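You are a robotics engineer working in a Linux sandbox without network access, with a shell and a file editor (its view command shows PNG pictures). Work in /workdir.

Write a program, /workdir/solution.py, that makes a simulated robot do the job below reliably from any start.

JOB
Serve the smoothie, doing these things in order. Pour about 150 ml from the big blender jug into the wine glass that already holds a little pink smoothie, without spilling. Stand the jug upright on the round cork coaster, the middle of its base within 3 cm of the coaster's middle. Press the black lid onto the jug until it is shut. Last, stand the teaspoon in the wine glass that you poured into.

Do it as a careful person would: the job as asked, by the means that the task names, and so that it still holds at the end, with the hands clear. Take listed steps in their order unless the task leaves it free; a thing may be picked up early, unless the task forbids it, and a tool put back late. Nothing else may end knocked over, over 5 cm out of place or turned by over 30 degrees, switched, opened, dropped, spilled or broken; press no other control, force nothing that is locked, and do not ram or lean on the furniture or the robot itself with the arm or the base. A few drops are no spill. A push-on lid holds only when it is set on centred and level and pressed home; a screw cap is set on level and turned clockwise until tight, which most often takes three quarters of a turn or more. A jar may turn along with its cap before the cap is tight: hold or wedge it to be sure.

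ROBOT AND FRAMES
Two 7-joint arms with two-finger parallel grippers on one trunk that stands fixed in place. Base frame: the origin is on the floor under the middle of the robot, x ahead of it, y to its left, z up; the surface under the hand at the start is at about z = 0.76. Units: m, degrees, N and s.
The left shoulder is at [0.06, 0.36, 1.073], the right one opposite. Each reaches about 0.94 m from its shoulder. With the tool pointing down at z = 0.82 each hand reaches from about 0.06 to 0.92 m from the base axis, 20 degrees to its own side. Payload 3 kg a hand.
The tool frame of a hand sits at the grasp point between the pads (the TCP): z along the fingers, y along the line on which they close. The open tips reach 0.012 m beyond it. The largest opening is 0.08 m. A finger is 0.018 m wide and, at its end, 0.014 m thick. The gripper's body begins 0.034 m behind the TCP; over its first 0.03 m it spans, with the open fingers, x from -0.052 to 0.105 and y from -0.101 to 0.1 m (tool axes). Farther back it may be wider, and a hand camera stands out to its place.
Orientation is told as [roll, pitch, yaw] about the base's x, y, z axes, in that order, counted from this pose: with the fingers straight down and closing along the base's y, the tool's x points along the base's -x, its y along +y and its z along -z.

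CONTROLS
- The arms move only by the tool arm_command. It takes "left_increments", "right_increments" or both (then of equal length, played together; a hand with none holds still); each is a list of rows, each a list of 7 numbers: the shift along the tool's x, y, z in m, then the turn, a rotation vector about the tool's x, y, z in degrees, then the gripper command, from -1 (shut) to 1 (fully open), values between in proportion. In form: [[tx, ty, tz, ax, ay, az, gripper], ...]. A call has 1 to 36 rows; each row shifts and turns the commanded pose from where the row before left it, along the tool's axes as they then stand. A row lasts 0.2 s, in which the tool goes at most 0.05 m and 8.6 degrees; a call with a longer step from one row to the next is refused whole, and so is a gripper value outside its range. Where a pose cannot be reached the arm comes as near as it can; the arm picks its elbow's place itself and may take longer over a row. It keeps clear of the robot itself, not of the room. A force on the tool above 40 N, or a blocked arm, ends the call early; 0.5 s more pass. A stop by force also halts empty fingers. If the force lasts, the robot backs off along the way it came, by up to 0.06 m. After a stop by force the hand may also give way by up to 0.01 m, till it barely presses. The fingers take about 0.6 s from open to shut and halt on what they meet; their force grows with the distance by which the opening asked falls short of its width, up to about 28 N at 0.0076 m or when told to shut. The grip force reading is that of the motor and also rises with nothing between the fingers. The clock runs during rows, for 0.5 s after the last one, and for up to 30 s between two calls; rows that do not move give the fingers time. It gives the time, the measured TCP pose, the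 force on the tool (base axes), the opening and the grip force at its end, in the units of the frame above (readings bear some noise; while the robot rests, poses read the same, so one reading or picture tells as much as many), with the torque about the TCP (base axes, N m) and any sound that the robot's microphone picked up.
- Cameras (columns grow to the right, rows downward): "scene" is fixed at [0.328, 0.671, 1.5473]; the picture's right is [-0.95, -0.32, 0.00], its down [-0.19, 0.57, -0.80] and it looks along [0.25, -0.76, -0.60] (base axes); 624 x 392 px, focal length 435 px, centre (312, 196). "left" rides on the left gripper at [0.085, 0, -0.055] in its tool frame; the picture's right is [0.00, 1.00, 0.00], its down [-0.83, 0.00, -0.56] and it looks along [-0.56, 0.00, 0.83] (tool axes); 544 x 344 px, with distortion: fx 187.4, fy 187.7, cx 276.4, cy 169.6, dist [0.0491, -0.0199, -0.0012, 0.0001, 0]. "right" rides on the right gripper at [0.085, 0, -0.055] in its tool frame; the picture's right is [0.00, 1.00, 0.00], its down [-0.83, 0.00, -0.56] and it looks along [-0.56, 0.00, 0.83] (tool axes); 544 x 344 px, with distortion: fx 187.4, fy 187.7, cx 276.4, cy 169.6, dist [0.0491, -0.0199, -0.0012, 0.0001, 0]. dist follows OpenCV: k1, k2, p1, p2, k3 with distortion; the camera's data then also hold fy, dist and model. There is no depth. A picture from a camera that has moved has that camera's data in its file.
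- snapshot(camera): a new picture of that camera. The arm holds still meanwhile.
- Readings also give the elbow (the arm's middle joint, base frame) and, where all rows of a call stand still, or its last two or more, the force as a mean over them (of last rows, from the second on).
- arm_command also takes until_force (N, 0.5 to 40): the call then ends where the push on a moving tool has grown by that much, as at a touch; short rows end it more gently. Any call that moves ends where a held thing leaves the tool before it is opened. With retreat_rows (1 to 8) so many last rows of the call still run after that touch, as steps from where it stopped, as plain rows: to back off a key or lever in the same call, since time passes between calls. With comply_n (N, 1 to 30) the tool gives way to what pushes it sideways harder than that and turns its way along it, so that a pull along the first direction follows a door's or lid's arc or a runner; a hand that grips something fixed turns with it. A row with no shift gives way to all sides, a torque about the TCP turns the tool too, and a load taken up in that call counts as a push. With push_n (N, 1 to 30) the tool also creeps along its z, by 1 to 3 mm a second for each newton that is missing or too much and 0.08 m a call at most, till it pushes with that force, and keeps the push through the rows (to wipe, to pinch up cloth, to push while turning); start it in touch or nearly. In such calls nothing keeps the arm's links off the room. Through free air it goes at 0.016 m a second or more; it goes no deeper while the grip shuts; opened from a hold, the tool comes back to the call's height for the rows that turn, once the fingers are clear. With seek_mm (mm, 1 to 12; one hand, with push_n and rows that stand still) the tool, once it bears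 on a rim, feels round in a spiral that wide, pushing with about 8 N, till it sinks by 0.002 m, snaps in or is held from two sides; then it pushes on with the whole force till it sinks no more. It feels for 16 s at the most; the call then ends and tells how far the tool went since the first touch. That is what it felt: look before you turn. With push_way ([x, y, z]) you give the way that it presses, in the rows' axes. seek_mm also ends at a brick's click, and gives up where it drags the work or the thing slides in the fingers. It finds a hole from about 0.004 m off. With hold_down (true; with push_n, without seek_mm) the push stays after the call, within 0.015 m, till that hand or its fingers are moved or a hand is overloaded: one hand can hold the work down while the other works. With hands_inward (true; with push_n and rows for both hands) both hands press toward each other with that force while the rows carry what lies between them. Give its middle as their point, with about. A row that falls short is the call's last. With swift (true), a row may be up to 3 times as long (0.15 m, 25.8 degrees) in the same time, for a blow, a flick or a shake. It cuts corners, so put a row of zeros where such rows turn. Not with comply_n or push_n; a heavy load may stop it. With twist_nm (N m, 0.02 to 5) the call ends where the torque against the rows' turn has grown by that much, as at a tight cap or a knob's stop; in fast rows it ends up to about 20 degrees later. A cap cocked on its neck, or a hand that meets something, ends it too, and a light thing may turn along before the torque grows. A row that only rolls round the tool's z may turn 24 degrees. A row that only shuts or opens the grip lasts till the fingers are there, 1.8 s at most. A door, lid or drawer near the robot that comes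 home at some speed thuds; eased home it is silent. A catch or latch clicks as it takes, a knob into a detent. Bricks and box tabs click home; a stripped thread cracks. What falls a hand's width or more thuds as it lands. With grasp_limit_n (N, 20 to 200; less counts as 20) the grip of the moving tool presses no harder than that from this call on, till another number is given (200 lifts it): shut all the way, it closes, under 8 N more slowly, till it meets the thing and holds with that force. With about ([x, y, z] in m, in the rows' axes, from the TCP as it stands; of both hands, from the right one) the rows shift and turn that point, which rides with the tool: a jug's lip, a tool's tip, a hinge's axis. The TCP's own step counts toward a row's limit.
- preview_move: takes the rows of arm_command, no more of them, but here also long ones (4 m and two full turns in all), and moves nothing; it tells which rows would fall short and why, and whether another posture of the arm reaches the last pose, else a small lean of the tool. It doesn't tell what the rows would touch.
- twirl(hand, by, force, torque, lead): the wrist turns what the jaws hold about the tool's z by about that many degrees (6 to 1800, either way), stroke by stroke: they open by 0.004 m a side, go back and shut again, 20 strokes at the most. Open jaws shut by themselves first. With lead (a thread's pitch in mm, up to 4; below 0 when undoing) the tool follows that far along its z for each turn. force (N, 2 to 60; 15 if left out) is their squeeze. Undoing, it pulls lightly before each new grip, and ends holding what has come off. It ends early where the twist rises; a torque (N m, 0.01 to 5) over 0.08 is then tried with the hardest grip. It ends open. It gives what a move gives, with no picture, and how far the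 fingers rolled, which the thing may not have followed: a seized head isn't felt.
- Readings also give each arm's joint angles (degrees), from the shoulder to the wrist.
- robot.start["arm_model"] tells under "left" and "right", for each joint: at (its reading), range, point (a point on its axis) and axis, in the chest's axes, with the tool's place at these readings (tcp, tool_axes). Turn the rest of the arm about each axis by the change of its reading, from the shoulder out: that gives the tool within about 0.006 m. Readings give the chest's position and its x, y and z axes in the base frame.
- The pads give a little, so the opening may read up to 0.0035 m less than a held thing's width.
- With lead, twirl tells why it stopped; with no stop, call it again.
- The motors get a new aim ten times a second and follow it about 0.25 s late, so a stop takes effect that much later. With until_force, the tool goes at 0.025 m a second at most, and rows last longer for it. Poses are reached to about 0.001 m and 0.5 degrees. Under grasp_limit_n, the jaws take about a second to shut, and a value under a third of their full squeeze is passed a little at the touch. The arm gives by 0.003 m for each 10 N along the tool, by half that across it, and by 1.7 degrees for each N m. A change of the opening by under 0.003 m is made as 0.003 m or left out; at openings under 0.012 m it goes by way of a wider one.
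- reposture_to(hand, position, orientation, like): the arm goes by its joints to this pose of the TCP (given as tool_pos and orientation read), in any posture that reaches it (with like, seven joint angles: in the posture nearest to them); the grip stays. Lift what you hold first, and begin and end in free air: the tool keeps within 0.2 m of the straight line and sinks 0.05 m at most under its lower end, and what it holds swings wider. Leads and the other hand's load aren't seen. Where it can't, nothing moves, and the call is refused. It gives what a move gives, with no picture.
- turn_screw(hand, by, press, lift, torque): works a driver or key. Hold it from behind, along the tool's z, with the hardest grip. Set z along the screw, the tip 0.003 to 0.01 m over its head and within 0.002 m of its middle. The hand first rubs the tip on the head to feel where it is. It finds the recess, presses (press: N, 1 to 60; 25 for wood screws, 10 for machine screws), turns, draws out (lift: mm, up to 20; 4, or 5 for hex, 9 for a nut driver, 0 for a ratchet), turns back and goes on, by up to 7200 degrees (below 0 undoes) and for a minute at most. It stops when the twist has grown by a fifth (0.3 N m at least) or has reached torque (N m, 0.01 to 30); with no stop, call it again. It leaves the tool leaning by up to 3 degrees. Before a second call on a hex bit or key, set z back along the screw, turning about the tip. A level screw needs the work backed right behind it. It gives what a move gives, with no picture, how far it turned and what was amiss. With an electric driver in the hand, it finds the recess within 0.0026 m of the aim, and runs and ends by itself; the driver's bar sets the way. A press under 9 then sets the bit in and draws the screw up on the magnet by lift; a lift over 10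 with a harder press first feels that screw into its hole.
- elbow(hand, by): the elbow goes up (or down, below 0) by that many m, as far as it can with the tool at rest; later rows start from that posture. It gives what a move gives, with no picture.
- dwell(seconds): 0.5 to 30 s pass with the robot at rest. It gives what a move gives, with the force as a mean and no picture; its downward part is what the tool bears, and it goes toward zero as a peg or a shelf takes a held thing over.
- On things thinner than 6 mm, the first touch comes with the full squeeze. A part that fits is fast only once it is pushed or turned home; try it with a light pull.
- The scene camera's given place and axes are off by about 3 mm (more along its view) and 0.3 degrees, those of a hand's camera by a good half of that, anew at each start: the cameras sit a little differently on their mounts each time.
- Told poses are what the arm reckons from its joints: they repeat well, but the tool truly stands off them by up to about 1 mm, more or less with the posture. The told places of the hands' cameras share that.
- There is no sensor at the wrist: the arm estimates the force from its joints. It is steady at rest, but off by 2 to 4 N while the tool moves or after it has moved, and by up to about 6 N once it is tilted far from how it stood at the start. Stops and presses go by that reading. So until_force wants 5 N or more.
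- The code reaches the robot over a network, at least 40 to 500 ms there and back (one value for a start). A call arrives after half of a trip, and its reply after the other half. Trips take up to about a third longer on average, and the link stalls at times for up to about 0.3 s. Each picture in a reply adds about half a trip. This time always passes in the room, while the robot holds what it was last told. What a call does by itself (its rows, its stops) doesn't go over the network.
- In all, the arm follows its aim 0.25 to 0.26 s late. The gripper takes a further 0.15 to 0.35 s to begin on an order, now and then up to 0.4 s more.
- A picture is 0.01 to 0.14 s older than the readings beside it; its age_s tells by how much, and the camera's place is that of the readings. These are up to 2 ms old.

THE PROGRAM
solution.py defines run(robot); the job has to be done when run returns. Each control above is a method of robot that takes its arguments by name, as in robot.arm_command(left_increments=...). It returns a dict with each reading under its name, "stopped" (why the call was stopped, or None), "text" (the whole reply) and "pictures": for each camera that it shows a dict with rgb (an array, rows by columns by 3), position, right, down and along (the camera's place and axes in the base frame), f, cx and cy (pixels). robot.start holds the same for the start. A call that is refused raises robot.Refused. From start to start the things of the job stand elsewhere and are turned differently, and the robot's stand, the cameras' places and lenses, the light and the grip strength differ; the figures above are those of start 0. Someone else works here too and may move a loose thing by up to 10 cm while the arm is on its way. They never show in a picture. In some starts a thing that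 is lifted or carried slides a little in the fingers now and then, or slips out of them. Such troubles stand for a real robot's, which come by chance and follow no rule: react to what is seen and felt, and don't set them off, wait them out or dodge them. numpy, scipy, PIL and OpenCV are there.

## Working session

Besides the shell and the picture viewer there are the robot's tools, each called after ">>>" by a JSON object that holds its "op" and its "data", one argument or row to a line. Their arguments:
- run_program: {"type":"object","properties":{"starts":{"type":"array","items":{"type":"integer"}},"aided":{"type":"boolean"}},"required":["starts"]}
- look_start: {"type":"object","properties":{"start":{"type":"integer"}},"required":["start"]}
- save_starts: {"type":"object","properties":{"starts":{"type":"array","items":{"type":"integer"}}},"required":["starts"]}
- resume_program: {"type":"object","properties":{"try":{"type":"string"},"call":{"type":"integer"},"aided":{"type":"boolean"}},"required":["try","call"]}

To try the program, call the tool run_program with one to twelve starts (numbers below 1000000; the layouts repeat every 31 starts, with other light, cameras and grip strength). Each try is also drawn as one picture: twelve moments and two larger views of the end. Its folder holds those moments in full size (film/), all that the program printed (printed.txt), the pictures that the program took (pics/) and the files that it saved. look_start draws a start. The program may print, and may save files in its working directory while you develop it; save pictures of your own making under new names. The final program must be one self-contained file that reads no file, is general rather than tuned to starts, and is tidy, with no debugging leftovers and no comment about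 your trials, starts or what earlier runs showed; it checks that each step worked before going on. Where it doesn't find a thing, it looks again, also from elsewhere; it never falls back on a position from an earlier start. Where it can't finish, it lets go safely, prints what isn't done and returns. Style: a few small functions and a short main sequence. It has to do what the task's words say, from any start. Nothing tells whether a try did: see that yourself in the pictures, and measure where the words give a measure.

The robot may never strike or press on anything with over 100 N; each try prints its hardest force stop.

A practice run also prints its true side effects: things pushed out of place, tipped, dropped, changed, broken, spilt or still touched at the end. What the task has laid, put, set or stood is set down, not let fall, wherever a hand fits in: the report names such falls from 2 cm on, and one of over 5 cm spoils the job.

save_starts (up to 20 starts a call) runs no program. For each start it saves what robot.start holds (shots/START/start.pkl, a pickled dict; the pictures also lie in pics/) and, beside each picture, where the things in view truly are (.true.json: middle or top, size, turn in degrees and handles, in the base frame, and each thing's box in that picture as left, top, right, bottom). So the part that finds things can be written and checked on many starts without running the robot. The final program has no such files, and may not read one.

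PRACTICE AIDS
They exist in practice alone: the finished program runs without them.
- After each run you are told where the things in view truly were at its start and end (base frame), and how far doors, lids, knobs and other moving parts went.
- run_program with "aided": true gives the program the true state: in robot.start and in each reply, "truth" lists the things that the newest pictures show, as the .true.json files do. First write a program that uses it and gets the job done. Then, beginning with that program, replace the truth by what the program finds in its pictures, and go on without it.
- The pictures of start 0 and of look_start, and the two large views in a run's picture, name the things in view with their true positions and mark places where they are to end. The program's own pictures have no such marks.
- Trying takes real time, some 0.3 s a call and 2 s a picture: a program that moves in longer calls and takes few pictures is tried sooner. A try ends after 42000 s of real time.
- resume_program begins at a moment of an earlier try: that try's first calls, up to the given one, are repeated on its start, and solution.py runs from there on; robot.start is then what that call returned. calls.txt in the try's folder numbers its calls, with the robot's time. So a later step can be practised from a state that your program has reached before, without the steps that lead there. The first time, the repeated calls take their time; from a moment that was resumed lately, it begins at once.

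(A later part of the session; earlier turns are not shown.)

```bash
cd /workdir && ls . src dev && wc -l src/* && cat src/00_head.py src/10_view.py src/20_arm.py
```

```text
.:
__pycache__
dev
mk.sh
pics
runs
shots
solution.py
src
start0
v

dev:
aid.py
aid_all.py
aid_jug.py
base.py
cam.py
e1.py
e10.py
e11.py
e12.py
e13.py
e2.py
e3.py
e4.py
e5.py
e6.py
e7.py
e8.py
e9.py
ex.py
j1.py
j2.py
j3.py
j4.py
j5.py
j6.py
j7.py
jugdata.py
kin.py
lab.py
layouts.py
log.py
mont.py
p1.py
p2.py
p3.py
p4.py
p5.py
p6.py
p7.py
plan0.py
plan1.py
pour1.py
show.sh
t_all.py
t_cal.py
t_cal2.py
t_col.py
t_follow.py
t_jug.py
t_level.py
t_plan.py
t_round.py
t_wood.py
tab.py
tab2.py
x1.py
x2.py
x3.py
x4.py
x5.py
x6.py

src:
00_head.py
10_view.py
20_arm.py
30_round.py
35_jug.py
40_steps.py
   98 src/00_head.py
  104 src/10_view.py
  131 src/20_arm.py
   86 src/30_round.py
  114 src/35_jug.py
  387 src/40_steps.py
  920 total
"""Serve the smoothie: pour 150 ml, stand the jug on the coaster, shut it, put the spoon in the glass.

The right hand turns the jug on the table, and then lends its camera while the left hand
pours. Things are found by laying outlines of their known shapes over the pictures.
"""
import cv2
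import numpy as np
from scipy.interpolate import CubicSpline
from scipy.spatial.transform import Rotation

TABLE = 0.76
X, Y, UP = np.eye(3)
SHOULDER = {"left": np.array([0.06, 0.36, 1.073]), "right": np.array([0.06, -0.36, 1.073])}


class Failed(Exception):
    """A step that could not be done."""


# ---------------------------------------------------------------- geometry

class Pose:
    """A place and three axes (as columns), or a stack of such."""

    def __init__(self, at, axes):
        self.at, self.axes = np.asarray(at, float), np.asarray(axes, float)

    @property
    def heading(self):
        return heading_of(self.axes[:, 1]) - 90

    @property
    def tilt(self):
        return np.degrees(np.arccos(min(1.0, self.axes[2, 2])))

    def place(self, points):
        return self.at[..., None, :] + points @ self.axes.swapaxes(-1, -2)

    def __matmul__(self, other):
        return Pose(self.at + (self.axes @ other.at[..., None])[..., 0], self.axes @ other.axes)

    def __add__(self, shift):
        return Pose(self.at + shift, self.axes)

    def inverse(self):
        return Pose(-self.at @ self.axes, self.axes.T)

    def backed(self, distance):
        return self + -distance * self.axes[:, 2]

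    def gap(self, other):
        """Distance and angle to another pose."""
        turning = Rotation.from_matrix(self.axes.T @ other.axes)
        return np.linalg.norm(other.at - self.at), np.degrees(turning.magnitude())


def unit(v):
    return v / np.linalg.norm(v, axis=-1, keepdims=True)


def turn(degrees):
    """The rotation for a rotation vector."""
    return Rotation.from_rotvec(degrees, degrees=True).as_matrix()


def toward(degrees):
    """Level unit vectors with these headings."""
    a = np.radians(degrees)
    return np.stack([np.cos(a), np.sin(a), np.zeros_like(a)], -1)


def heading_of(v):
    return np.degrees(np.arctan2(v[..., 1], v[..., 0]))


def wrapped(degrees, around=0.0):
    return around + (degrees - around + 180) % 360 - 180


def at_height(point, z):
    return np.array([point[0], point[1], z])


def apart(a, b):
    """Distance between two places, seen from above."""
    return np.linalg.norm((a - b)[..., :2], axis=-1)


def standing(at, heading, tilt=0.0):
    """The pose of a thing that points along `heading` and leans that way by `tilt`."""
    return Pose(at, turn(heading * UP) @ turn(tilt * Y))


def down(at, heading=0.0, tip=0.0):
    """The tool's pose with the fingers down, tipped by `tip` toward `heading`, where its camera looks."""
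    return Pose(at, turn(heading * UP) @ turn((180 - tip) * Y))


# ---------------------------------------------------------------- pictures

PINK, BLUE, DARK, PALE = range(4)
ROUND = toward(np.arange(0.0, 360.0, 10.0))
COMPASS = ROUND[:, :2].astype(np.float32)
TABLE_GRID = np.mgrid[0.3:1.05:0.01, -0.55:0.5:0.01, TABLE:TABLE:1j].reshape(3, -1).T


class View:
    """A picture whose pinkness, blueness, darkness and paleness can be read at points of the room."""

    def __init__(self, picture, shift=0.0):
        self.picture = picture
        self.eye = np.array(picture["position"]) + shift
        self.axes = np.array([picture[k] for k in ("right", "down", "along")]).T
        r, g, b = cv2.split(cv2.GaussianBlur(picture["rgb"].astype(np.float32), (0, 0), 0.7))
        total = r + g + b + 30
        self.colours = cv2.merge([(r + b - 2 * g) / total, (b - (r + g) / 2) / total, -np.log(total) / 5, np.log(b + 20)])

    def pixels(self, points):
        c = self.picture
        x, y, z = np.moveaxis(((points - self.eye) @ self.axes).astype(np.float32), -1, 0)
        z = np.maximum(z, np.hypot(x, y) / 2)
        x, y = x / z, y / z
        k1, k2, p1, p2, k3 = (float(k) for k in c.get("dist", [0] * 5))
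        r2 = x * x + y * y
        radial = 1 + r2 * (k1 + r2 * (k2 + r2 * k3))
        u = x * radial + 2 * p1 * x * y + p2 * (r2 + 2 * x * x)
        v = y * radial + 2 * p2 * x * y + p1 * (r2 + 2 * y * y)
        return np.stack([c["f"] * u + c["cx"], c.get("fy", c["f"]) * v + c["cy"]], -1).astype(np.float32) - 0.5

    def sample(self, pixels):
        """The colours at these pixels; NaN where nothing can be seen."""
        grid = pixels.reshape(len(pixels), -1, 2)
        seen = cv2.remap(self.colours, grid, None, cv2.INTER_LINEAR, borderValue=(np.nan,) * 4)
        return seen.reshape(*pixels.shape[:-1], 4)

    def read(self, points):
        return self.sample(self.pixels(points))

    def across_outline(self, body, share):
        """The colours inside and outside the outline of a convex body, by this share of its size."""
        pixels = self.pixels(body)
        corners = np.take_along_axis(pixels, (COMPASS @ pixels.swapaxes(1, 2)).argmax(-1)[..., None], 1)
        middle = corners.mean(1, keepdims=True)
        spokes = (corners + np.roll(corners, 1, 1)) / 2 - middle
        return self.sample(middle + spokes * (1 - share)), self.sample(middle + spokes * (1 + share))

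    def room(self, points):
        """How far around each point there is nothing between the camera and bare wood."""
        table = self.read(TABLE_GRID[None])[0]
        wood = np.median(table[table[:, BLUE] <= np.nanpercentile(table[:, BLUE], 25)], 0)
        bare = (likeness(self.colours, wood[PINK], wood[BLUE], 0.05) > 0.37).astype(np.uint8)
        bare = cv2.morphologyEx(bare, cv2.MORPH_CLOSE, np.ones((3, 3), np.uint8))
        pixels = cv2.remap(cv2.distanceTransform(bare, cv2.DIST_L2, 3), self.pixels(points), None, cv2.INTER_LINEAR)
        return pixels * ((points - self.eye) @ self.axes[:, 2]) / self.picture["f"]

    def hide(self, corners):
        outline = cv2.convexHull(self.pixels(corners).round().astype(np.int32))
        cv2.fillConvexPoly(self.colours, outline, (np.nan,) * 4)

    def hide_gripper(self, tool, width):
        for side in (-1, 1):
            finger = [[x, side * (width / 2 + y), z] for x in (-0.012, 0.012)
                      for y, z in ((-0.002, 0.014), (0.016, 0.014), (-0.002, -0.012), (0.012, -0.036), (0.03, -0.03))]
            self.hide(tool.place(np.array(finger)))
        self.colours[-32:] = np.nan


def likeness(colours, pink, blue, slack):
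    return np.exp(-((colours[..., PINK] - pink) ** 2 + (colours[..., BLUE] - blue) ** 2) / slack ** 2)


def vote(values, scale):
    """Mean of soft votes from -1 to 1 along the last axis; unseen points abstain."""
    return np.nan_to_num(np.tanh(values / scale)).mean(-1)


def search(score, start, spread, rounds=8, count=250):
    """The best parameters near `start` and their score: each round of draws is shaped like the best of the last."""
    draws = np.random.default_rng(0)
    best = np.array(start, float)
    steps = spread * draws.uniform(-1, 1, (count, len(best)))
    for _ in range(rounds):
        top = steps[np.argsort(score(best + steps))[-count // 8:]]
        best += top.mean(0)
        steps = draws.normal(size=(count, len(top))) @ (top - top.mean(0) / 2) / np.sqrt(len(top))
    return best, score(best[None])[0]


def camera_shift(picture, tool, width):
    """How far a hand's camera sits off its told place (tool axes), from the edges of the pads."""
    view = View(picture)
    steps = np.linspace(-0.007, 0.007, 8)
    edge = np.array([[0.0083, 0.0095, s + 0.0027] for s in steps] + [[s - 0.0007, 0.008, -0.0063] for s in steps])

    def score(shifts):
        def dark(outward):
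            one = edge + (width / 2 + outward) * Y
            return view.read(tool.place(np.r_[one, one * [1, -1, 1]] - shifts[:, None]))[..., DARK]
        return vote(dark(-0.0008) - dark(0.0008), 0.2)
    return search(score, np.zeros(3), [0.006] * 3, count=800)[0]


# ---------------------------------------------------------------- arms

CLEAR = 1.18  # a height of the tool from which all on the table is out of its way


class Arm:
    def __init__(self, robot, side):
        self.robot, self.side = robot, side
        self.sign = 1 if side == "right" else -1  # the arms are mirror images
        self.opening = 0.08
        self.hold = self.source = None
        self.overviews = []
        self.note(robot.start)
        self.shift = camera_shift(robot.start["pictures"][side], self.pose, self.width)

    def note(self, reply):
        turned = Rotation.from_euler("xyz", reply[self.side + "_orientation"], degrees=True)
        self.pose = Pose(reply[self.side + "_tool_pos"], turned.as_matrix() @ turn(180 * Y))
        self.width = reply[self.side + "_gripper_width"]
        self.force = np.array(reply[self.side + "_contact_force"])
        return reply

    def command(self, rows, **options):
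        grip = self.opening / 0.04 - 1
        rows = [[float(v) for v in (*row, grip)] for row in rows]
        for first in range(0, len(rows), 36):
            reply = self.note(self.robot.arm_command(**{self.side + "_increments": rows[first:first + 36]}, **options))
            if reply["stopped"]:
                break
        return reply

    def rows(self, way, pace):
        """Rows through these poses; at pace 1 a row covers up to 0.04 m and 8 degrees."""
        rows = []
        for here, there in zip([self.pose] + way, way):
            distance, angle = here.gap(there)
            count = int(max(distance / 0.04, angle / 8) / pace) + 1
            turning = Rotation.from_matrix(here.axes.T @ there.axes).as_rotvec(degrees=True) / count
            rows += [[*(there.at - here.at) @ here.axes @ turn(k * turning) / count, *turning] for k in range(count)]
        return rows

    def go(self, *way, pace=1.0):
        """Move through these poses, and make sure that the last one is reached."""
        for leg in (way, way[-1:], way[-1:]):
            distance, angle = self.pose.gap(way[-1])
            if len(leg) == 1 and distance < 0.002 and angle < 0.8:
                return
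            if stopped := self.command(self.rows(list(leg), pace))["stopped"]:
                raise Failed(f"the {self.side} hand was {stopped}")
        distance, angle = self.pose.gap(way[-1])
        if distance > 0.015 or angle > 5:
            raise Failed(f"the {self.side} hand can't reach where it should")

    def feel(self, goal, force):
        """Move gently toward a pose; tells whether a touch ended the move."""
        return bool(self.command(self.rows([goal], 0.125), until_force=force)["stopped"])

    def rise(self, z=CLEAR):
        if self.pose.at[2] < z - 0.01:
            self.go(Pose(at_height(self.pose.at, z), self.pose.axes))

    def come(self, goal, z=CLEAR):
        """Go to a pose: straight if it is near, else up, over by the joints, and down."""
        distance, angle = self.pose.gap(goal)
        if distance > 0.11 or angle > 45:
            self.rise(z)
            over = at_height(goal.at, max(z, goal.at[2]))
            if goal.at[2] < z:
                over -= max(0.0, self.reach(over) - 0.7 + 0.55 * (z - CLEAR)) * toward(self.bearing(over))
            angles = Rotation.from_matrix(goal.axes @ turn(180 * Y)).as_euler("xyz", degrees=True)
            try:
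                self.note(self.robot.reposture_to(hand=self.side, position=over.tolist(),
                                                  orientation=angles.tolist(), like=self.posture(goal)))
            except self.robot.Refused:
                self.go(Pose(over, goal.axes))
        self.go(goal)

    def posture(self, goal):
        """Rough joint angles for a pose, with the elbow up and the wrist not flipped."""
        if goal.axes[2, 2] > -0.05 and goal.axes[2, 0] > 0:
            return [43 + self.sign * self.bearing(goal.at), 20, -17, 120, -90, 76, 10]
        roll = self.sign * (self.bearing(goal.at) - goal.heading)
        return [self.sign * self.bearing(goal.at), 0, 0, 100, 0, 90, wrapped(roll, -45)]

    def can_head(self, heading, place):
        """The heading nearest to this one that the wrist can take over a place."""
        middle = self.bearing(place) + 45 * self.sign
        return np.clip(wrapped(heading, middle), middle - 155, middle + 155)

    def park(self, watch=None):
        """Get out of the other arm's way, with the camera turned to a place if one is given."""
        spot = np.array([0.4, -0.48 * self.sign, 1.22])
        self.come(down(spot, 20 * self.sign) if watch is None else down(spot, heading_of(watch - spot), 12))

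    def jaws(self, opening):
        self.opening = opening
        self.command([np.zeros(6)])

    def take(self, thing):
        """Note how a thing sits in the fingers, and where it came from."""
        self.hold, self.source = self.pose.inverse() @ thing, thing

    def carry(self, *way, pace=1.0):
        """Move the held thing through these poses."""
        self.go(*[thing @ self.hold.inverse() for thing in way], pace=pace)

    def let_go(self, opening):
        self.jaws(opening)
        self.hold = None

    def look(self):
        picture = self.robot.snapshot(camera=self.side)["pictures"][self.side]
        view = View(picture, self.pose.axes @ self.shift)
        view.hide_gripper(self.pose, self.width)
        if self.pose.at[2] > CLEAR and self.hold is None:
            self.overviews.append(view)
        return view

    def bearing(self, place):
        return heading_of(place - SHOULDER[self.side])

    def reach(self, place):
        return apart(place, SHOULDER[self.side])

    def watching(self, place, bearing, distance, z, tip):
        """A pose for looking at a place from this bearing, drawn in to where the arm gets."""
        spot = place + distance * toward(bearing)
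        spot -= max(0.0, self.reach(spot) - 0.76 - tip / 800) * toward(self.bearing(spot))
        return down(at_height(spot, z), heading_of(place - spot), tip)
```

```bash
cd /workdir && cat src/30_round.py src/35_jug.py
```

```text
# ---------------------------------------------------------------- finding the round things

# Inner radius of the wine glass by height over the table, from the bottom of its bowl to its mouth.
BOWL_HEIGHTS = np.array([94, 100, 108, 116, 125, 135, 145, 155, 165, 180, 200]) / 1000
BOWL_RADII = np.array([0, 19, 27.5, 32.3, 35.3, 36.9, 37.3, 37, 36.3, 34.7, 32.3]) / 1000
A_LITTLE = 0.116  # the level in the glass before pouring


def rings(radii, heights):
    """Points on circles round the z axis."""
    points = np.asarray(radii)[..., None, None] * ROUND + np.asarray(heights)[..., None, None] * UP
    return points.reshape(*points.shape[:-3], -1, 3)


def outline_score(views, body, judge, share):
    """A function that tells, for places of a convex body, what the judge makes of the colours across its outline."""
    return lambda at: np.mean([np.nan_to_num(judge(*view.across_outline(at[:, None] + body, share))).mean(-1)
                               for view in views], 0)


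def fit_round(views, body, match, edge):
    """Where on the table a round body fits best, and how well: first by its colours, then by its edge."""
    rough = TABLE_GRID[outline_score(views, body, match, 0.25)(TABLE_GRID).argmax()]
    at = search(outline_score(views, body, edge, 0.07), rough, [0.01, 0.01, 0], count=100)[0]
    return at, outline_score(views, body, match, 0.15)(at[None])[0]


def smoothie_body(level):
    heights = BOWL_HEIGHTS[0] + (np.asarray(level)[..., None] - BOWL_HEIGHTS[0]) * np.linspace(0, 1, 6) ** 2
    return rings(np.interp(heights, BOWL_HEIGHTS, BOWL_RADII), heights)


def pink_edge(inside, outside):
    return np.tanh((inside - outside)[..., PINK] / 0.2)


def pale_edge(inside, outside):
    return np.tanh((inside - outside)[..., PALE] / 0.15)


def find_glass(views, level=A_LITTLE):
    def match(inside, outside):
        return likeness(inside, 0.18, -0.035, 0.08) * (outside[..., PINK] < 0.08) - (outside[..., PINK] > 0.12)
    at, fit = fit_round(views, smoothie_body(level), match, pink_edge)
    FIT[0] = fit
    return standing(at, 0) if fit > 0.1 else None


def find_coaster(views):
    def edge(inside, outside):
        return np.tanh((inside - outside)[..., BLUE] / 0.04)

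    def match(inside, outside):
        even = likeness(inside - np.roll(inside, 7, -2), 0.0, 0.0, 0.02)
        return even * likeness(inside, 0.0, -0.14, 0.08) * edge(inside, outside)
    at, fit = fit_round(views, rings([0.05], [0.005]), match, edge)
    FIT[0] = fit
    return standing(at + 0.006 * UP, 0) if fit > 0.1 else None


def find_lid(views):
    def edge(inside, outside):
        return np.tanh((inside - outside)[..., DARK] / 0.14)

    def match(inside, outside):
        return likeness(inside, 0.0, 0.0, 0.1) * edge(inside, outside)
    at, fit = fit_round(views, rings([0.0735, 0.0735], [0.016, 0.022]), match, edge)
    FIT[0] = fit
    return standing(at, 0) if fit > 0.1 else None


FIT=[0]


def measure_glass(view, glass, level):
    """The glass's exact place and the level in it, seen from the side."""
    def score(trials):
        body = smoothie_body(trials[:, 3]) + trials[:, None, :3]
        return np.nan_to_num(pink_edge(*view.across_outline(body, 0.06))).mean(-1)
    best, fit = search(score, [*glass.at, level], [0.008, 0.008, 0, 0.03], rounds=9)
    return standing(best[:3], 0), best[3], fit


def millilitres(level):
    heights = np.linspace(BOWL_HEIGHTS[0], level, 200)
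    return 1e6 * np.pi * np.mean(np.interp(heights, BOWL_HEIGHTS, BOWL_RADII) ** 2) * (level - heights[0])


# ---------------------------------------------------------------- finding the jug and the spoon

def handle_line():
    knots = np.array([[-72, -95, -114, -120, -118, -113.5, -102.5, -84.5, -62], [0] * 9,
                      [204, 205.5, 193, 168, 140, 114, 93.5, 79, 72]]).T / 1000
    return CubicSpline(np.arange(9), knots)(np.linspace(0, 8, 25))


# The jug's parts as tubes, with the spout along x: middle line, radii, and the colour that shows the edge.
WALL = np.linspace(0.045, 0.215, 18)
HANDLE = (handle_line(), 0.0105, PALE)
JUG = [(WALL[:, None] * UP, 0.0516 + 0.091 * WALL, PALE),
       (WALL[:13, None] * UP, 0.045 + 0.091 * WALL[:13], PINK),
       (0.07 * ROUND[2:-1] + 0.222 * UP, 0.004, PALE),
       (0.036 * ROUND[::2] + 0.016 * UP, 0.016, DARK), HANDLE]


def tube_outline(centres, radii, eye):
    """Points on the outline of a tube as seen from `eye`, and their outward normals."""
    steps, radii = np.gradient(centres, axis=0), np.broadcast_to(radii, len(centres))[:, None]
    axis, slope = unit(steps), -np.gradient(radii, axis=0) / np.linalg.norm(steps, axis=1, keepdims=True)
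    along = ((eye - centres) * axis).sum(1, keepdims=True)
    across = eye - centres - along * axis
    facing = (radii - slope * along) / np.linalg.norm(across, axis=1, keepdims=True)
    sideways = np.sqrt(np.maximum(0, 1 - slope ** 2 - facing ** 2)) * np.cross(axis, unit(across))
    normals = slope * axis + facing * unit(across) + np.array([sideways, -sideways])
    return (centres + radii * normals).reshape(-1, 3), normals.reshape(-1, 3) * np.tile(sideways.any(1), 2)[:, None]


def edge_score(views, tubes, near, blur):
    """A function that tells, for poses close to `near`, how well the tubes' outlines lie on edges."""
    probes = []
    for view in views:
        eye = near.inverse().place(view.eye[None])[0]
        for centres, radii, colour in tubes:
            points, normals = tube_outline(centres, radii, eye)
            steps = normals * np.maximum(blur, np.linalg.norm(points - eye, axis=1, keepdims=True) / 200)
            probes.append((view, points - steps, points + steps, colour))

    def score(poses):
        return np.mean([vote((view.read(poses.place(inner)) - view.read(poses.place(outer)))[..., colour], 0.05)
                        for view, inner, outer, colour in probes], 0)
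    return score


def adjust(views, tubes, pose, pivot, spread):
    """Fit a pose by shifts along and turns about a pivot's axes, each of about that spread; tells the fit too."""
    def moved(shares):
        change = shares * spread
        return pivot @ Pose(change[..., :3], turn(change[..., 3:])) @ (pivot.inverse() @ pose)

    best = np.zeros(6)
    for blur, reach in ((0.005, 1.0), (0.0025, 0.5), (0.001, 0.25)):
        edges = edge_score(views, tubes, moved(best), blur)
        best, fit = search(lambda shares: edges(moved(shares)) - 0.003 * (shares ** 2).sum(-1), best, reach, 7, 200)
    return moved(best), fit


def find_jug(views, floor, jug=None):
    """The standing jug: near a guess, or else anywhere, by its pink body and then by its handle."""
    if jug is None:
        places = TABLE_GRID + (floor - TABLE) * UP
        at = places[np.argmax(outline_score(views, rings([0.05, 0.058], [0.05, 0.14]), pink_edge, 0.25)(places)
                              + outline_score(views, rings([0.056, 0.074], [0.05, 0.222]), pale_edge, 0.06)(places))]
        jug = adjust(views, JUG[:-1], standing(at, 0), standing(at, 0), [0.012, 0.012, 0, 0, 0, 0])[0]
        jug = max((standing(jug.at, heading) for heading in range(-180, 180, 3)),
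                  key=lambda pose: edge_score(views, [HANDLE], pose, 0.002)(Pose(pose.at[None], pose.axes[None]))[0])
    jug, fit = adjust(views, JUG, jug, jug, [0.008, 0.008, 0, 0, 0, 6])
    FIT[0] = fit
    return jug if fit > 0.0 else None


def follow_jug(views, left):
    """How the jug sits in the left hand, which has a rough idea of it."""
    jug, fit = adjust(views, JUG, left.pose @ left.hold, left.pose, [0.01, 0.003, 0.006, 10, 10, 10])
    FIT[0] = fit
    return left.pose.inverse() @ jug


# The spoon from the tip of its bowl to the end of its handle, which points along x.
SPOON_LINE = np.linspace(-0.066, 0.068, 28)[:, None] * X + 0.006 * UP
SPOON_RADII = np.interp(SPOON_LINE[:, 0], [-0.07, -0.06, -0.045, -0.032, -0.018, 0.01, 0.065],
                        [0.003, 0.011, 0.0145, 0.012, 0.003, 0.0025, 0.0045])


def find_spoon(views):
    """The lying spoon: a grey bowl on the wood, with a grey handle that has wood on both sides."""
    def grey(inside, outside):
        return likeness(outside, -0.03, -0.2, 0.1) * np.tanh((inside - outside)[..., BLUE] / 0.08)

    def bowl(inside, outside):
        return likeness(inside, 0.0, -0.02, 0.12) * grey(inside, outside)

    def laid(trials):
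        return Pose(trials * [1, 1, 0] + TABLE * UP + 0.045 * toward(trials[..., 2]), turn(trials[..., 2:] * UP))

    def score(trials):
        poses, margin, fits = laid(trials), (SPOON_RADII + 0.007)[:, None] * Y, []
        for view in views:
            middle, one, other = (view.read(poses.place(SPOON_LINE + side * margin)) for side in (0, -1, 1))
            fits.append(np.nan_to_num(np.minimum(grey(middle, one), grey(middle, other))).mean(-1))
        return np.mean(fits, 0)

    on_bowl = outline_score(views, rings([0.012, 0.012], [0.003, 0.009]) * [1.5, 1.5, 1], bowl, 0.6)
    trials = np.array([[x, y, heading] for x, y, _ in TABLE_GRID[np.argsort(on_bowl(TABLE_GRID))[-60:]]
                       for heading in range(0, 360, 4)])
    best = search(lambda trials: score(trials) * on_bowl(at_height(trials.T, TABLE + 0 * trials[:, 0]).T),
                  trials[(score(trials) * on_bowl(at_height(trials.T, TABLE + 0 * trials[:, 0]).T)).argmax()], [0.008, 0.008, 6])
    best, fit = best
    spoon = adjust(views, [(SPOON_LINE, SPOON_RADII, BLUE)], laid(best), laid(best), [0.008, 0.004, 0, 0, 0, 4])[0]
    FIT[0] = fit
    return spoon if fit > 0.0 else None
```

```bash
cd /workdir && cat src/40_steps.py; cat mk.sh; cat dev/log.py dev/aid.py dev/aid_jug.py dev/x1.py dev/x5.py dev/x6.py
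```

```text
# ---------------------------------------------------------------- looking around

# x, y, z and heading for the left hand, and mirrored for the right: all out of the other arm's way
LOOKOUTS = [(0.34, 0.38, 1.32, -10), (0.62, 0.42, 1.25, -70), (0.3, 0.5, 1.2, -40), (0.5, 0.55, 1.3, -50)]


def locate(arm, finder, name):
    """Find a thing with this hand's camera: from where it is, else from other places."""
    thing = finder([arm.look()])
    for x, y, z, heading in LOOKOUTS:
        if thing is None:
            arm.come(down([x, -arm.sign * y, z], -arm.sign * heading))
            thing = finder([arm.look()])
    if thing is None:
        raise Failed(f"the {name} was not found")
    return thing


def close_in(arm, finder, name, approach, thing=None):
    """Approach a thing and look again, till it is still where it was last seen."""
    thing = thing or locate(arm, finder, name)
    for _ in range(5):
        approach(thing)
        there, before, thing = arm.pose, thing, locate(arm, finder, name)
        if apart(before.at, thing.at) < 0.015 and apart(there.at, arm.pose.at) < 0.01:
            return thing
    raise Failed(f"the {name} was never seen twice in one place")


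def survey(left, right):
    """Look down on the middle of the table, to learn where there is room."""
    right.look()
    right.park()
    for spot in ([0.48, 0.14, 1.3], [0.67, 0.1, 1.21]):
        left.come(down(spot, -10))
        left.look()


# ---------------------------------------------------------------- handling the jug

def side_grip(roll, skew):
    return Pose([-0.119, 0.003, 0.145], turn(-skew * UP) @ turn(-roll * Y) @ np.c_[UP, X, Y])


# Grips on the handle, in the jug's frame. The jug is too heavy to stay upright in a plain PINCH, which
# holds it only when tipped, near its balance; rolled fingers JAM the handle and carry it upright.
TOP_GRIP, PINCH, JAM = down([-0.1, 0, 0.2]), side_grip(5, 19), side_grip(40, 16)
LIP, TOE = np.array([0.069, 0, 0.225]), np.array([0.047, 0, 0])
BALANCE = 55  # the tilt at which the pinched jug leaves the table
CARRY = 0.995  # height of the jug's foot on its way
# Points that the jug needs free to stand and to tip over its toe.
SWEEP = np.r_[0.035 * ROUND[::6], [[x, y, z] for x in np.linspace(0.12, 0.24, 5)
                                   for y in np.linspace(-0.06, 0.06, 5) for z in (0.55 * x + 0.01, 0.18)]]


def handy(left, place, share=0.0):
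    """A heading for the spout that suits the left arm at this place; shares of -1 and 1 are its limits."""
    reach = left.reach(place)
    middle = left.bearing(place) + np.interp(reach, [0.4, 0.6, 0.8], [25, -8, -35])
    return middle + share * np.interp(reach, [0.63, 0.8], [25, 8])


def leaning(stand, tilt):
    """The jug's pose when it is tipped over its toe from a standing pose."""
    axes = stand.axes @ turn(tilt * Y)
    return Pose(stand.at + (stand.axes - axes) @ TOE, axes)


def tipping_place(left, right, known, glass):
    """Where the jug has room to tip: if it may be, at the first of the places known to be free."""
    places = np.r_[known, np.mgrid[0.42:0.68:0.02, -0.16:0.2:0.02, TABLE:TABLE:1j].reshape(3, -1).T]
    places, shares = np.repeat(places, 9, 0), np.tile(np.linspace(-1, 1, 9), len(places))
    stands = Pose(places, turn(handy(left, places, shares)[:, None] * UP))
    points = stands.place(SWEEP)
    room = np.max([view.room(points) for view in left.overviews + right.overviews], 0)
    room[apart(points, known[0]) < 0.045] = 1
    room = np.min([room, apart(points, glass.at) - 0.05, points[..., 1] + 0.26], (0, 2))
    away = apart(places, known[0])
    best = np.argmax(np.minimum(room, 0.025) - 0.003 * shares ** 2 - 0.007 * (away > 0) - 0.005 * away)
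    print("PLACE", places[best], shares[best], room[best], room[:9].max())
    return Pose(stands.at[best], stands.axes[best])


def over_handle(right, jug):
    grip = jug @ TOP_GRIP
    return down(grip.at + 0.1 * UP, right.can_head(jug.heading, grip.at))


def inspect_jug(left, right, floor, jug=None):
    """The standing jug's pose, seen from close above."""
    left.park()
    return close_in(right, lambda views: find_jug(views, floor), "jug",
                    lambda jug: right.come(over_handle(right, jug)), jug)


def turn_jug(left, right, jug):
    """Turn the jug where it stands, by the top of its handle, till the left hand can take it."""
    for _ in range(4):
        wanted = handy(left, jug.at)
        if handy(left, jug.at, -1.2) < jug.heading < handy(left, jug.at, 1.2):
            return jug
        hover = over_handle(right, jug)
        wanted = right.can_head(wanted, (standing(jug.at, wanted) @ TOP_GRIP).at)
        right.jaws(0.066)
        right.go(hover, hover + -0.06 * UP)
        if not right.feel(hover + -0.1 * UP, 8):
            right.jaws(0)
            if right.width > 0.012:
                headings = np.linspace(right.can_head(jug.heading, hover.at), wanted, 36)
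                right.go(*[standing(jug.at, heading) @ TOP_GRIP for heading in headings])
                jug = standing(jug.at, wanted)
        right.jaws(0.066)
        right.go(right.pose + 0.1 * UP)
        jug = inspect_jug(left, right, jug.at[2], jug)
    raise Failed("the jug could not be turned")


def let_go_of_jug(left):
    left.let_go(0.06)
    left.go(left.pose.backed(0.07), pace=0.5)


def grasp_jug(left, right, jug, grip):
    """Shut the left hand on the handle of the standing jug."""
    for _ in range(4):
        jug = turn_jug(left, right, jug)
        right.park(jug.at)
        left.jaws(0.06)
        left.come((jug @ grip).backed(0.07))
        seen = find_jug([left.look(), right.look()], jug.at[2], jug)
        if seen is not None and apart(seen.at, jug.at) < 0.02:
            left.go((seen @ grip).backed(0.05))
            if not left.feel(seen @ grip, 10):
                left.jaws(0)
                if left.width > 0.015:
                    return left.take(seen)
            let_go_of_jug(left)
        jug = inspect_jug(left, right, jug.at[2])
    raise Failed("the jug's handle could not be grasped")


def see_held_jug(left, right):
    """Measure how the jug now hangs in the left hand."""
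    left.hold = follow_jug([left.look(), right.look()], left)
    return left.pose @ left.hold


def carry_over(left, stand, tilt):
    """Raise the jug, and take it to high above a standing pose."""
    held = left.pose @ left.hold
    above = leaning(Pose(at_height(stand.at, CARRY), stand.axes), tilt)
    left.carry(Pose(at_height(held.at, max(held.at[2], above.at[2])), held.axes), above, pace=0.6)


def set_down(left, right, stand, tilt):
    """Lower the jug till its toe touches, right it, and let go."""
    right.park(stand.at)
    for height in (0.08, 0.015):
        see_held_jug(left, right)
        left.carry(leaning(stand + height * UP, tilt), pace=0.5)
    if not left.feel(left.pose + -0.04 * UP, 7):
        raise Failed("the jug did not touch down")
    if tilt:
        gap = (left.pose @ left.hold).place(TOE[None])[0, 2] - stand.at[2]
        left.carry(*[leaning(stand + s * gap * UP, s * tilt) for s in np.linspace(1, 0, 13)[1:]], pace=0.5)
    let_go_of_jug(left)


def pick_up_upright(left, right, jug):
    grasp_jug(left, right, jug, JAM)
    left.go(left.pose + 0.03 * UP, pace=0.15)
    see_held_jug(left, right)
    left.carry(Pose(at_height(left.source.at, CARRY), left.source.axes), pace=0.5)
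    see_held_jug(left, right)


def pick_up_tipped(left, right):
    """Move the jug to where it has room, tip it over its toe till it hangs in balance, and lift it."""
    jug = inspect_jug(left, right, TABLE)
    for _ in range(3):
        pick_up_upright(left, right, jug)
        stand = tipping_place(left, right, [left.source.at], locate(right, find_glass, "glass"))
        carry_over(left, stand, 0)
        set_down(left, right, stand, 0)
        grasp_jug(left, right, stand, PINCH)
        jug = left.source
        if apart(jug.at, stand.at) < 0.02:
            left.carry(*[leaning(jug, tilt) for tilt in np.linspace(0, BALANCE, 13)[1:]], pace=0.5)
            return carry_over(left, jug, BALANCE)
        let_go_of_jug(left)
    raise Failed("the jug did not stay where it was put")


def stand_jug(left, right, level):
    """Land the jug on the coaster, or else where it has room, and carry it there upright."""
    right.park(left.source.at)
    carry_over(left, left.source, BALANCE)
    glass = locate(right, lambda views: find_glass(views, level), "glass")
    for tilt in (BALANCE, 0, 0, 0):
        def place(coaster):
            if tilt:
                return tipping_place(left, right, [coaster.at, left.source.at], glass)
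            return standing(coaster.at, handy(left, coaster.at))

        coaster = close_in(right, find_coaster, "coaster", lambda coaster: carry_over(left, place(coaster), tilt))
        stand = place(coaster)
        carry_over(left, stand, tilt)
        set_down(left, right, stand, tilt)
        jug = inspect_jug(left, right, stand.at[2], stand)
        print("JUG OFF COASTER", jug.at - coaster.at)
        if apart(jug.at, coaster.at) < 0.018:
            return jug
        pick_up_upright(left, right, jug)
    raise Failed("the jug would not stand on the coaster")


# ---------------------------------------------------------------- pouring

SERVING = 150  # ml
# The lip holds the smoothie back, and then lets it go in a gush that only tipping back cuts off.
GUSH = 40  # ml a second
DASH = 7  # degrees of tipping back


def spouting(glass, heading, tilt):
    """The jug's pose with its lip just over the glass."""
    axes = standing(glass.at, heading, tilt).axes
    lip = glass.at - 0.012 * toward(heading) + (0.222 + 0.001 * max(0.0, 70 - tilt)) * UP
    return Pose(lip - axes @ LIP, axes)


def pouring_heading(left, glass):
    return left.bearing(glass.at) + np.interp(left.reach(glass.at), [0.87, 0.96], [-14, -28])


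def dash(left, glass, heading, further, seconds):
    """Tip the jug about its lip, wait, and tip it back to `further` degrees beyond where it was."""
    held = left.pose @ left.hold
    miss = (spouting(glass, heading, held.tilt).place(LIP[None]) - held.place(LIP[None]))[0]
    steps = [0] + [(DASH + further) / 4] * 4 + [0] * round(seconds / 0.2) + [-DASH / 2] * 2 + [0] * 2
    rows = np.c_[np.zeros((len(steps), 3)), np.outer(steps, left.hold.axes[:, 1])]
    rows[0, :3] = np.clip(0.7 * miss, -0.02, 0.02) @ left.pose.axes
    if stopped := left.command(rows, about=left.hold.place(LIP[None])[0].tolist())["stopped"]:
        raise Failed(f"the pouring hand was {stopped}")


def pour_up_to(left, right, glass, heading, level, wanted):
    """Pour in dashes, each a little steeper and too short to overshoot; tells the level reached."""
    while (missing := wanted - millilitres(level)) > 10 and (left.pose @ left.hold).tilt < 90:
        dash(left, glass, heading, np.clip(missing / 25, 2, 4), np.clip(missing / GUSH - 0.5, 0, 2))
        views = [left.look(), right.look()]
        before, (glass, level, fit) = level, measure_glass(views[1], glass, level)
        if fit < 0.15:
            return before
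        gain = millilitres(level) - millilitres(before)
        left.hold = follow_jug(views, left)
        held = left.pose @ left.hold
        print("POUR tilt %.1f missing %.0f gain %.0f fit %.2f" % (held.tilt, wanted - millilitres(level), gain, fit),
              held.place(LIP[None])[0] - glass.at, left.robot.last["time"], left.robot.last["left_moment"])
    return level


def pour(left, right):
    """Pour the serving; tells the new level in the glass."""
    def approach(glass):
        heading = pouring_heading(left, glass)
        right.park(glass.at)
        left.carry(spouting(glass, heading, 58) + 0.11 * UP, pace=0.6)
        right.come(right.watching(glass.at, heading - 62, 0.21, 1.09, 50))

    level, wanted = A_LITTLE, None
    for _ in range(3):
        glass = close_in(right, lambda views: find_glass(views, level), "glass", approach)
        heading = pouring_heading(left, glass)
        for height in (0.04, 0.0):
            see_held_jug(left, right)
            left.carry(spouting(glass, heading, 60) + height * UP, pace=0.5)
        glass, level, _ = measure_glass(right.look(), glass, level)
        wanted = wanted or millilitres(level) + SERVING
        level = pour_up_to(left, right, glass, heading, level, wanted)
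        left.carry(spouting(glass, heading, 60), spouting(glass, heading, 58) + 0.02 * UP, pace=0.5)
        print("POURED", millilitres(level) - wanted + SERVING)
        if millilitres(level) > wanted - 22:
            return level
    raise Failed("too little came out of the jug")


# ---------------------------------------------------------------- the lid

KNOB = 0.035  # height of the grip on the knob over the lid's foot
SEAT = 0.254  # height of that grip over the jug's foot when the lid rests on the rim


def take_lid(left):
    left.jaws(0.08)
    lid = close_in(left, find_lid, "lid", lambda lid: left.come(down(lid.at + 0.13 * UP)))
    left.go(down(lid.at + 0.13 * UP), down(lid.at + 0.07 * UP))
    if not left.feel(down(lid.at + KNOB * UP), 8):
        left.jaws(0)
    left.take(lid)
    left.rise(1.1)


def shut_jug(left, right, jug):
    right.come(right.watching(jug.at, -100, 0.24, 1.1, 35))
    take_lid(left)
    left.look()
    left.go(down(at_height(jug.at, 1.1)), down(jug.at + (SEAT + 0.04) * UP))
    jug = find_jug([right.look(), left.look()], jug.at[2], jug)
    left.go(down(jug.at + (SEAT + 0.015) * UP))
    right.look()
    left.feel(down(jug.at + (SEAT - 0.02) * UP), 6)
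    print("touch", left.pose.at - jug.at)
    for _ in range(3):
        reply = left.command([np.zeros(6)] * 10, push_n=30)
        print("pressed", left.pose.at - jug.at, left.force, reply.get("heard"))
        if reply.get("heard"):
            break
    left.let_go(0.08)
    left.rise(1.1)
    left.look(), right.look()
    left.park()


# ---------------------------------------------------------------- the spoon

HANDOVER = down([0.52, 0, 1.15], 80, 50)
SPOON_END = np.array([-0.063, 0, 0.011])  # where the left hand takes over, in the right hand's frame
SPOON_REACH = 0.128  # from there to the tip of the bowl


def stand_spoon(left, right, level):
    def hover(spoon):
        return down(spoon.at + 0.1 * UP, right.can_head(spoon.heading, spoon.at))

    glass = locate(left, lambda views: find_glass(views, level), "glass")
    right.park()
    spoon = close_in(right, find_spoon, "spoon", lambda spoon: right.come(hover(spoon)))
    right.jaws(0.036)
    grip = Pose(spoon.at - 0.005 * spoon.axes[:, 0] + 0.0135 * UP, hover(spoon).axes)
    right.go(grip + 0.03 * UP, grip, pace=0.4)
    right.jaws(0)
    right.come(HANDOVER)
    right.look()
    lean = 10
    tip = np.interp(left.reach(glass.at), [0.8, 0.96], [10, 55])
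    end = down(HANDOVER.place(SPOON_END[None])[0], 80, 50 - 90 - tip + lean)
    left.jaws(0.04)
    left.come(end.backed(0.06))
    left.look()
    left.go(end, pace=0.4)
    left.jaws(0)
    right.jaws(0.048)
    right.go(right.pose.backed(0.08))
    right.jaws(0.08)
    left.look(), right.look()
    heading = left.bearing(glass.at)
    left.go(left.pose + [0, 0.15, 0.06])
    right.come(right.watching(glass.at, -95, 0.21, 1.09, 45))
    right.look()
    along = down(glass.at, heading, lean).axes[:, 2]

    def dipped(height):
        return down(glass.at + height * UP - SPOON_REACH * along, heading + 180, -tip)
    left.come(dipped(0.3) + -0.03 * toward(heading), 1.25)
    left.go(dipped(0.22), pace=0.5)
    left.look(), right.look()
    left.go(dipped(0.12), pace=0.3)
    left.feel(dipped(0.085), 5)
    print("spoon tip height", (left.pose.at + SPOON_REACH * along - glass.at))
    left.let_go(0.048)
    left.go(left.pose.backed(0.08), pace=0.5)
    left.look(), right.look()
    left.park()
    right.park()


def run(robot):
    left, right = Arm(robot, "left"), Arm(robot, "right")
    survey(left, right)
    pick_up_tipped(left, right)
    level = pour(left, right)
    jug = stand_jug(left, right, level)
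    shut_jug(left, right, jug)
    stand_spoon(left, right, level)
#!/bin/bash
cd /workdir; cat src/*.py "$@" > solution.py; python3 -m py_compile solution.py

# ---- practice only: logging
import pickle, sys, traceback
np.set_printoptions(precision=4, suppress=True, linewidth=200)
LOG=[]; ARMS={}; NCALL=[0]
def _stack(): return '>'.join(f.name for f in traceback.extract_stack() if f.name not in('<module>','_stack','call','look','run','_run','<lambda>','<listcomp>') and 'solution' in f.filename)
class Spy:
    def __init__(s,r): s.r=r; s.start=r.start; s.Refused=r.Refused; s.last=r.start
    def __getattr__(s,n):
        def call(**kw):
            NCALL[0]+=1
            try: r=getattr(s.r,n)(**kw)
            except s.r.Refused as e: print(NCALL[0],'REFUSED',n,e,kw if n!='arm_command' else ''); raise
            s.last={**s.last,**r}
            if n=='snapshot':
                p=r['pictures'][kw['camera']]; p['truth']=r.get('truth'); p['n']=NCALL[0]
                LOG.append(dict(n=NCALL[0],cam=kw['camera'],where=_stack(),r={k:v for k,v in s.last.items() if k not in('pictures','text','arm_model')},pic={k:v for k,v in p.items() if k!='rgb'},shift=ARMS[kw['camera']].shift if kw['camera'] in ARMS else None,hold=None if 'left' not in ARMS or ARMS['left'].hold is None else (ARMS['left'].hold.at,ARMS['left'].hold.axes)))
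            elif n!='preview_move':
                h=kw.get('hand') or ('right' if 'right_increments' in kw else 'left')
                print('  %3d %5.1f'%(NCALL[0],r['time']),_stack(),h[0],len(kw.get(h+'_increments',[])),'p',r[h+'_tool_pos'],'q',[round(x) for x in r[h+'_joint angles']],'F',r[h+'_contact_force'],'w',r[h+'_gripper_width'],r[h+'_gripper_force'],r.get('stopped') and 'STOP '+r['stopped'][:70] or '',r.get('heard') and 'HEARD %s'%r['heard'] or '')
            return r
        return call
_init=Arm.__init__
def _i(s,robot,side): _init(s,robot,side); ARMS[side]=s; print('shift',side,s.shift)
Arm.__init__=_i
_run=run
def run(robot):
    try: _run(Spy(robot))
    except Exception as e: print('FAILED',repr(e)); traceback.print_exc(file=sys.stdout)
    finally: pickle.dump(LOG,open('log.pkl','wb'))

# ---- practice only: truth in place of the finders
def _t(views,name,ok=lambda t:True):
    for v in views:
        for t in v.picture['truth'] or []:
            if t['name']==name and ok(t): return t
def jugfull(t):
    from scipy.optimize import least_squares
    c=np.array(t['centre']); d=np.array(t['handles'][0])-c
    M=lambda x: turn(x[0]*UP)@turn(x[1]*Y)@turn(x[2]*X)
    def res(x):
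        R=M(x)
        return np.r_[(R@[-0.088,0,0.042]-d)/0.0005,((x[0]-t['yaw']+180)%360-180)/0.3*max(0.1,abs(np.cos(np.radians(x[1])))),(np.degrees(np.arccos(min(1,R[2,2])))-t['tilt'])/0.3,x[2]/20]
    R=M(least_squares(res,[t['yaw'],t['tilt']*0.9,0.5]).x)
    return Pose(c+R@[0.031,0,-0.1125],R)
def true_jug(views,*a):
    t=_t(views,'blender jug')
    return t and standing(np.array(t['centre'])+0.031*toward(t['yaw'])-0.1125*UP,t['yaw'])
def true_hold(views,left):
    t=_t(views,'blender jug')
    if t is None: print('no jug truth'); return left.hold
    J=jugfull(t); h=left.pose.inverse()@J; g=h.inverse()
    print('        jug tilt %.1f heading %.1f'%(J.tilt,J.heading),'tcp',g.at,'z',g.axes[:,2].round(2),'y',g.axes[:,1].round(2),'w',left.width)
    return h
def true_glass(views,*a):
    t=_t(views,'wine glass',lambda t:not(t['yaw']==-90 and t['centre'][1]<-0.15))
    return t and standing(at_height(t['centre'],TABLE),0)
def true_coaster(views):
    t=_t(views,'coaster')
    return t and standing(at_height(t['centre'],TABLE+0.006),0)
def true_lid(views):
    t=_t(views,'blender lid')
    return t and standing(at_height(t['handles'][0],TABLE),0)
def true_spoon(views):
    t=_t(views,'teaspoon')
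    return t and standing(at_height(t['centre'],TABLE),t['yaw']+180)
find_jug,follow_jug,find_spoon=true_jug,true_hold,true_spoon

def _arms(robot):
    global camera_shift
    camera_shift=lambda *a: np.zeros(3)
    robot.start={**robot.start,'pictures':{'left':None,'right':None}}
    l,r=Arm(robot,'left'),Arm(robot,'right'); l.opening=0 if l.width<0.045 else l.width; r.opening=0 if r.width<0.03 else r.width
    return l,r
def _run(robot):
    l,r=_arms(robot)
    for k in range(4):
        true_hold([r.look(),l.look()],l); l.note(robot.dwell(seconds=3))
def _run(robot):
    l,r=_arms(robot)
    v=[l.look(),r.look()]
    l.hold=true_hold(v,l); glass=true_glass(v); heading=pouring_heading(l,glass)
    glass, level, _ = measure_glass(r.look(), glass, A_LITTLE)
    wanted=millilitres(level)+SERVING; print('level',level)
    level=pour_up_to(l,r,glass,heading,level,wanted)
    l.carry(spouting(glass, heading, 60), spouting(glass, heading, 58) + 0.02 * UP, pace=0.5)
    print('POURED',millilitres(measure_glass(r.look(), glass, level)[1])-wanted+150)
def _run(robot):
    left,right=_arms(robot); left.opening=right.opening=0.08
    jug=true_jug([right.look()]); print('jug',jug.at,jug.heading)
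    right.come(right.watching(jug.at, -100, 0.24, 1.1, 35))
    take_lid(left); print('lid',left.source.at)
    left.look()
    left.go(down(at_height(jug.at, 1.1)), down(jug.at + (SEAT + 0.04) * UP))
    right.look(), left.look()
    left.go(down(jug.at + (SEAT + 0.015) * UP))
    right.look(), left.look()
    for off in ([0,0,0],[0.003,0,0],[-0.003,0,0],[0,0.003,0],[0,-0.003,0],[0.006,0,0],[-0.006,0,0],[0,0.006,0],[0,-0.006,0],[0.01,0,0],[0,-0.01,0]):
        left.go(down(jug.at + off + (SEAT + 0.02) * UP))
        left.feel(down(jug.at + off + (SEAT - 0.02) * UP), 6)
        print("touch", off, left.pose.at - jug.at, left.force)
        left.go(left.pose+0.015*UP)
    for off in ([0,0.007,0],[0,0.005,0],[0,0.003,0],[0,0,0]):
        left.go(down(jug.at + off + (SEAT + 0.02) * UP))
        left.feel(down(jug.at + off + (SEAT - 0.02) * UP), 6)
        reply = left.command([np.zeros(6)] * 15, push_n=30)
        print("pressed", off, left.pose.at - jug.at, left.force, reply.get("heard"))
        print('jug now',true_jug([right.look()]).at)
        if reply.get("heard"):
            break
        left.go(left.pose+0.015*UP)
    left.let_go(0.08)
    left.rise(1.1)
    left.look(), right.look()
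    left.park()
    stand_spoon(left,right,0.16)
```

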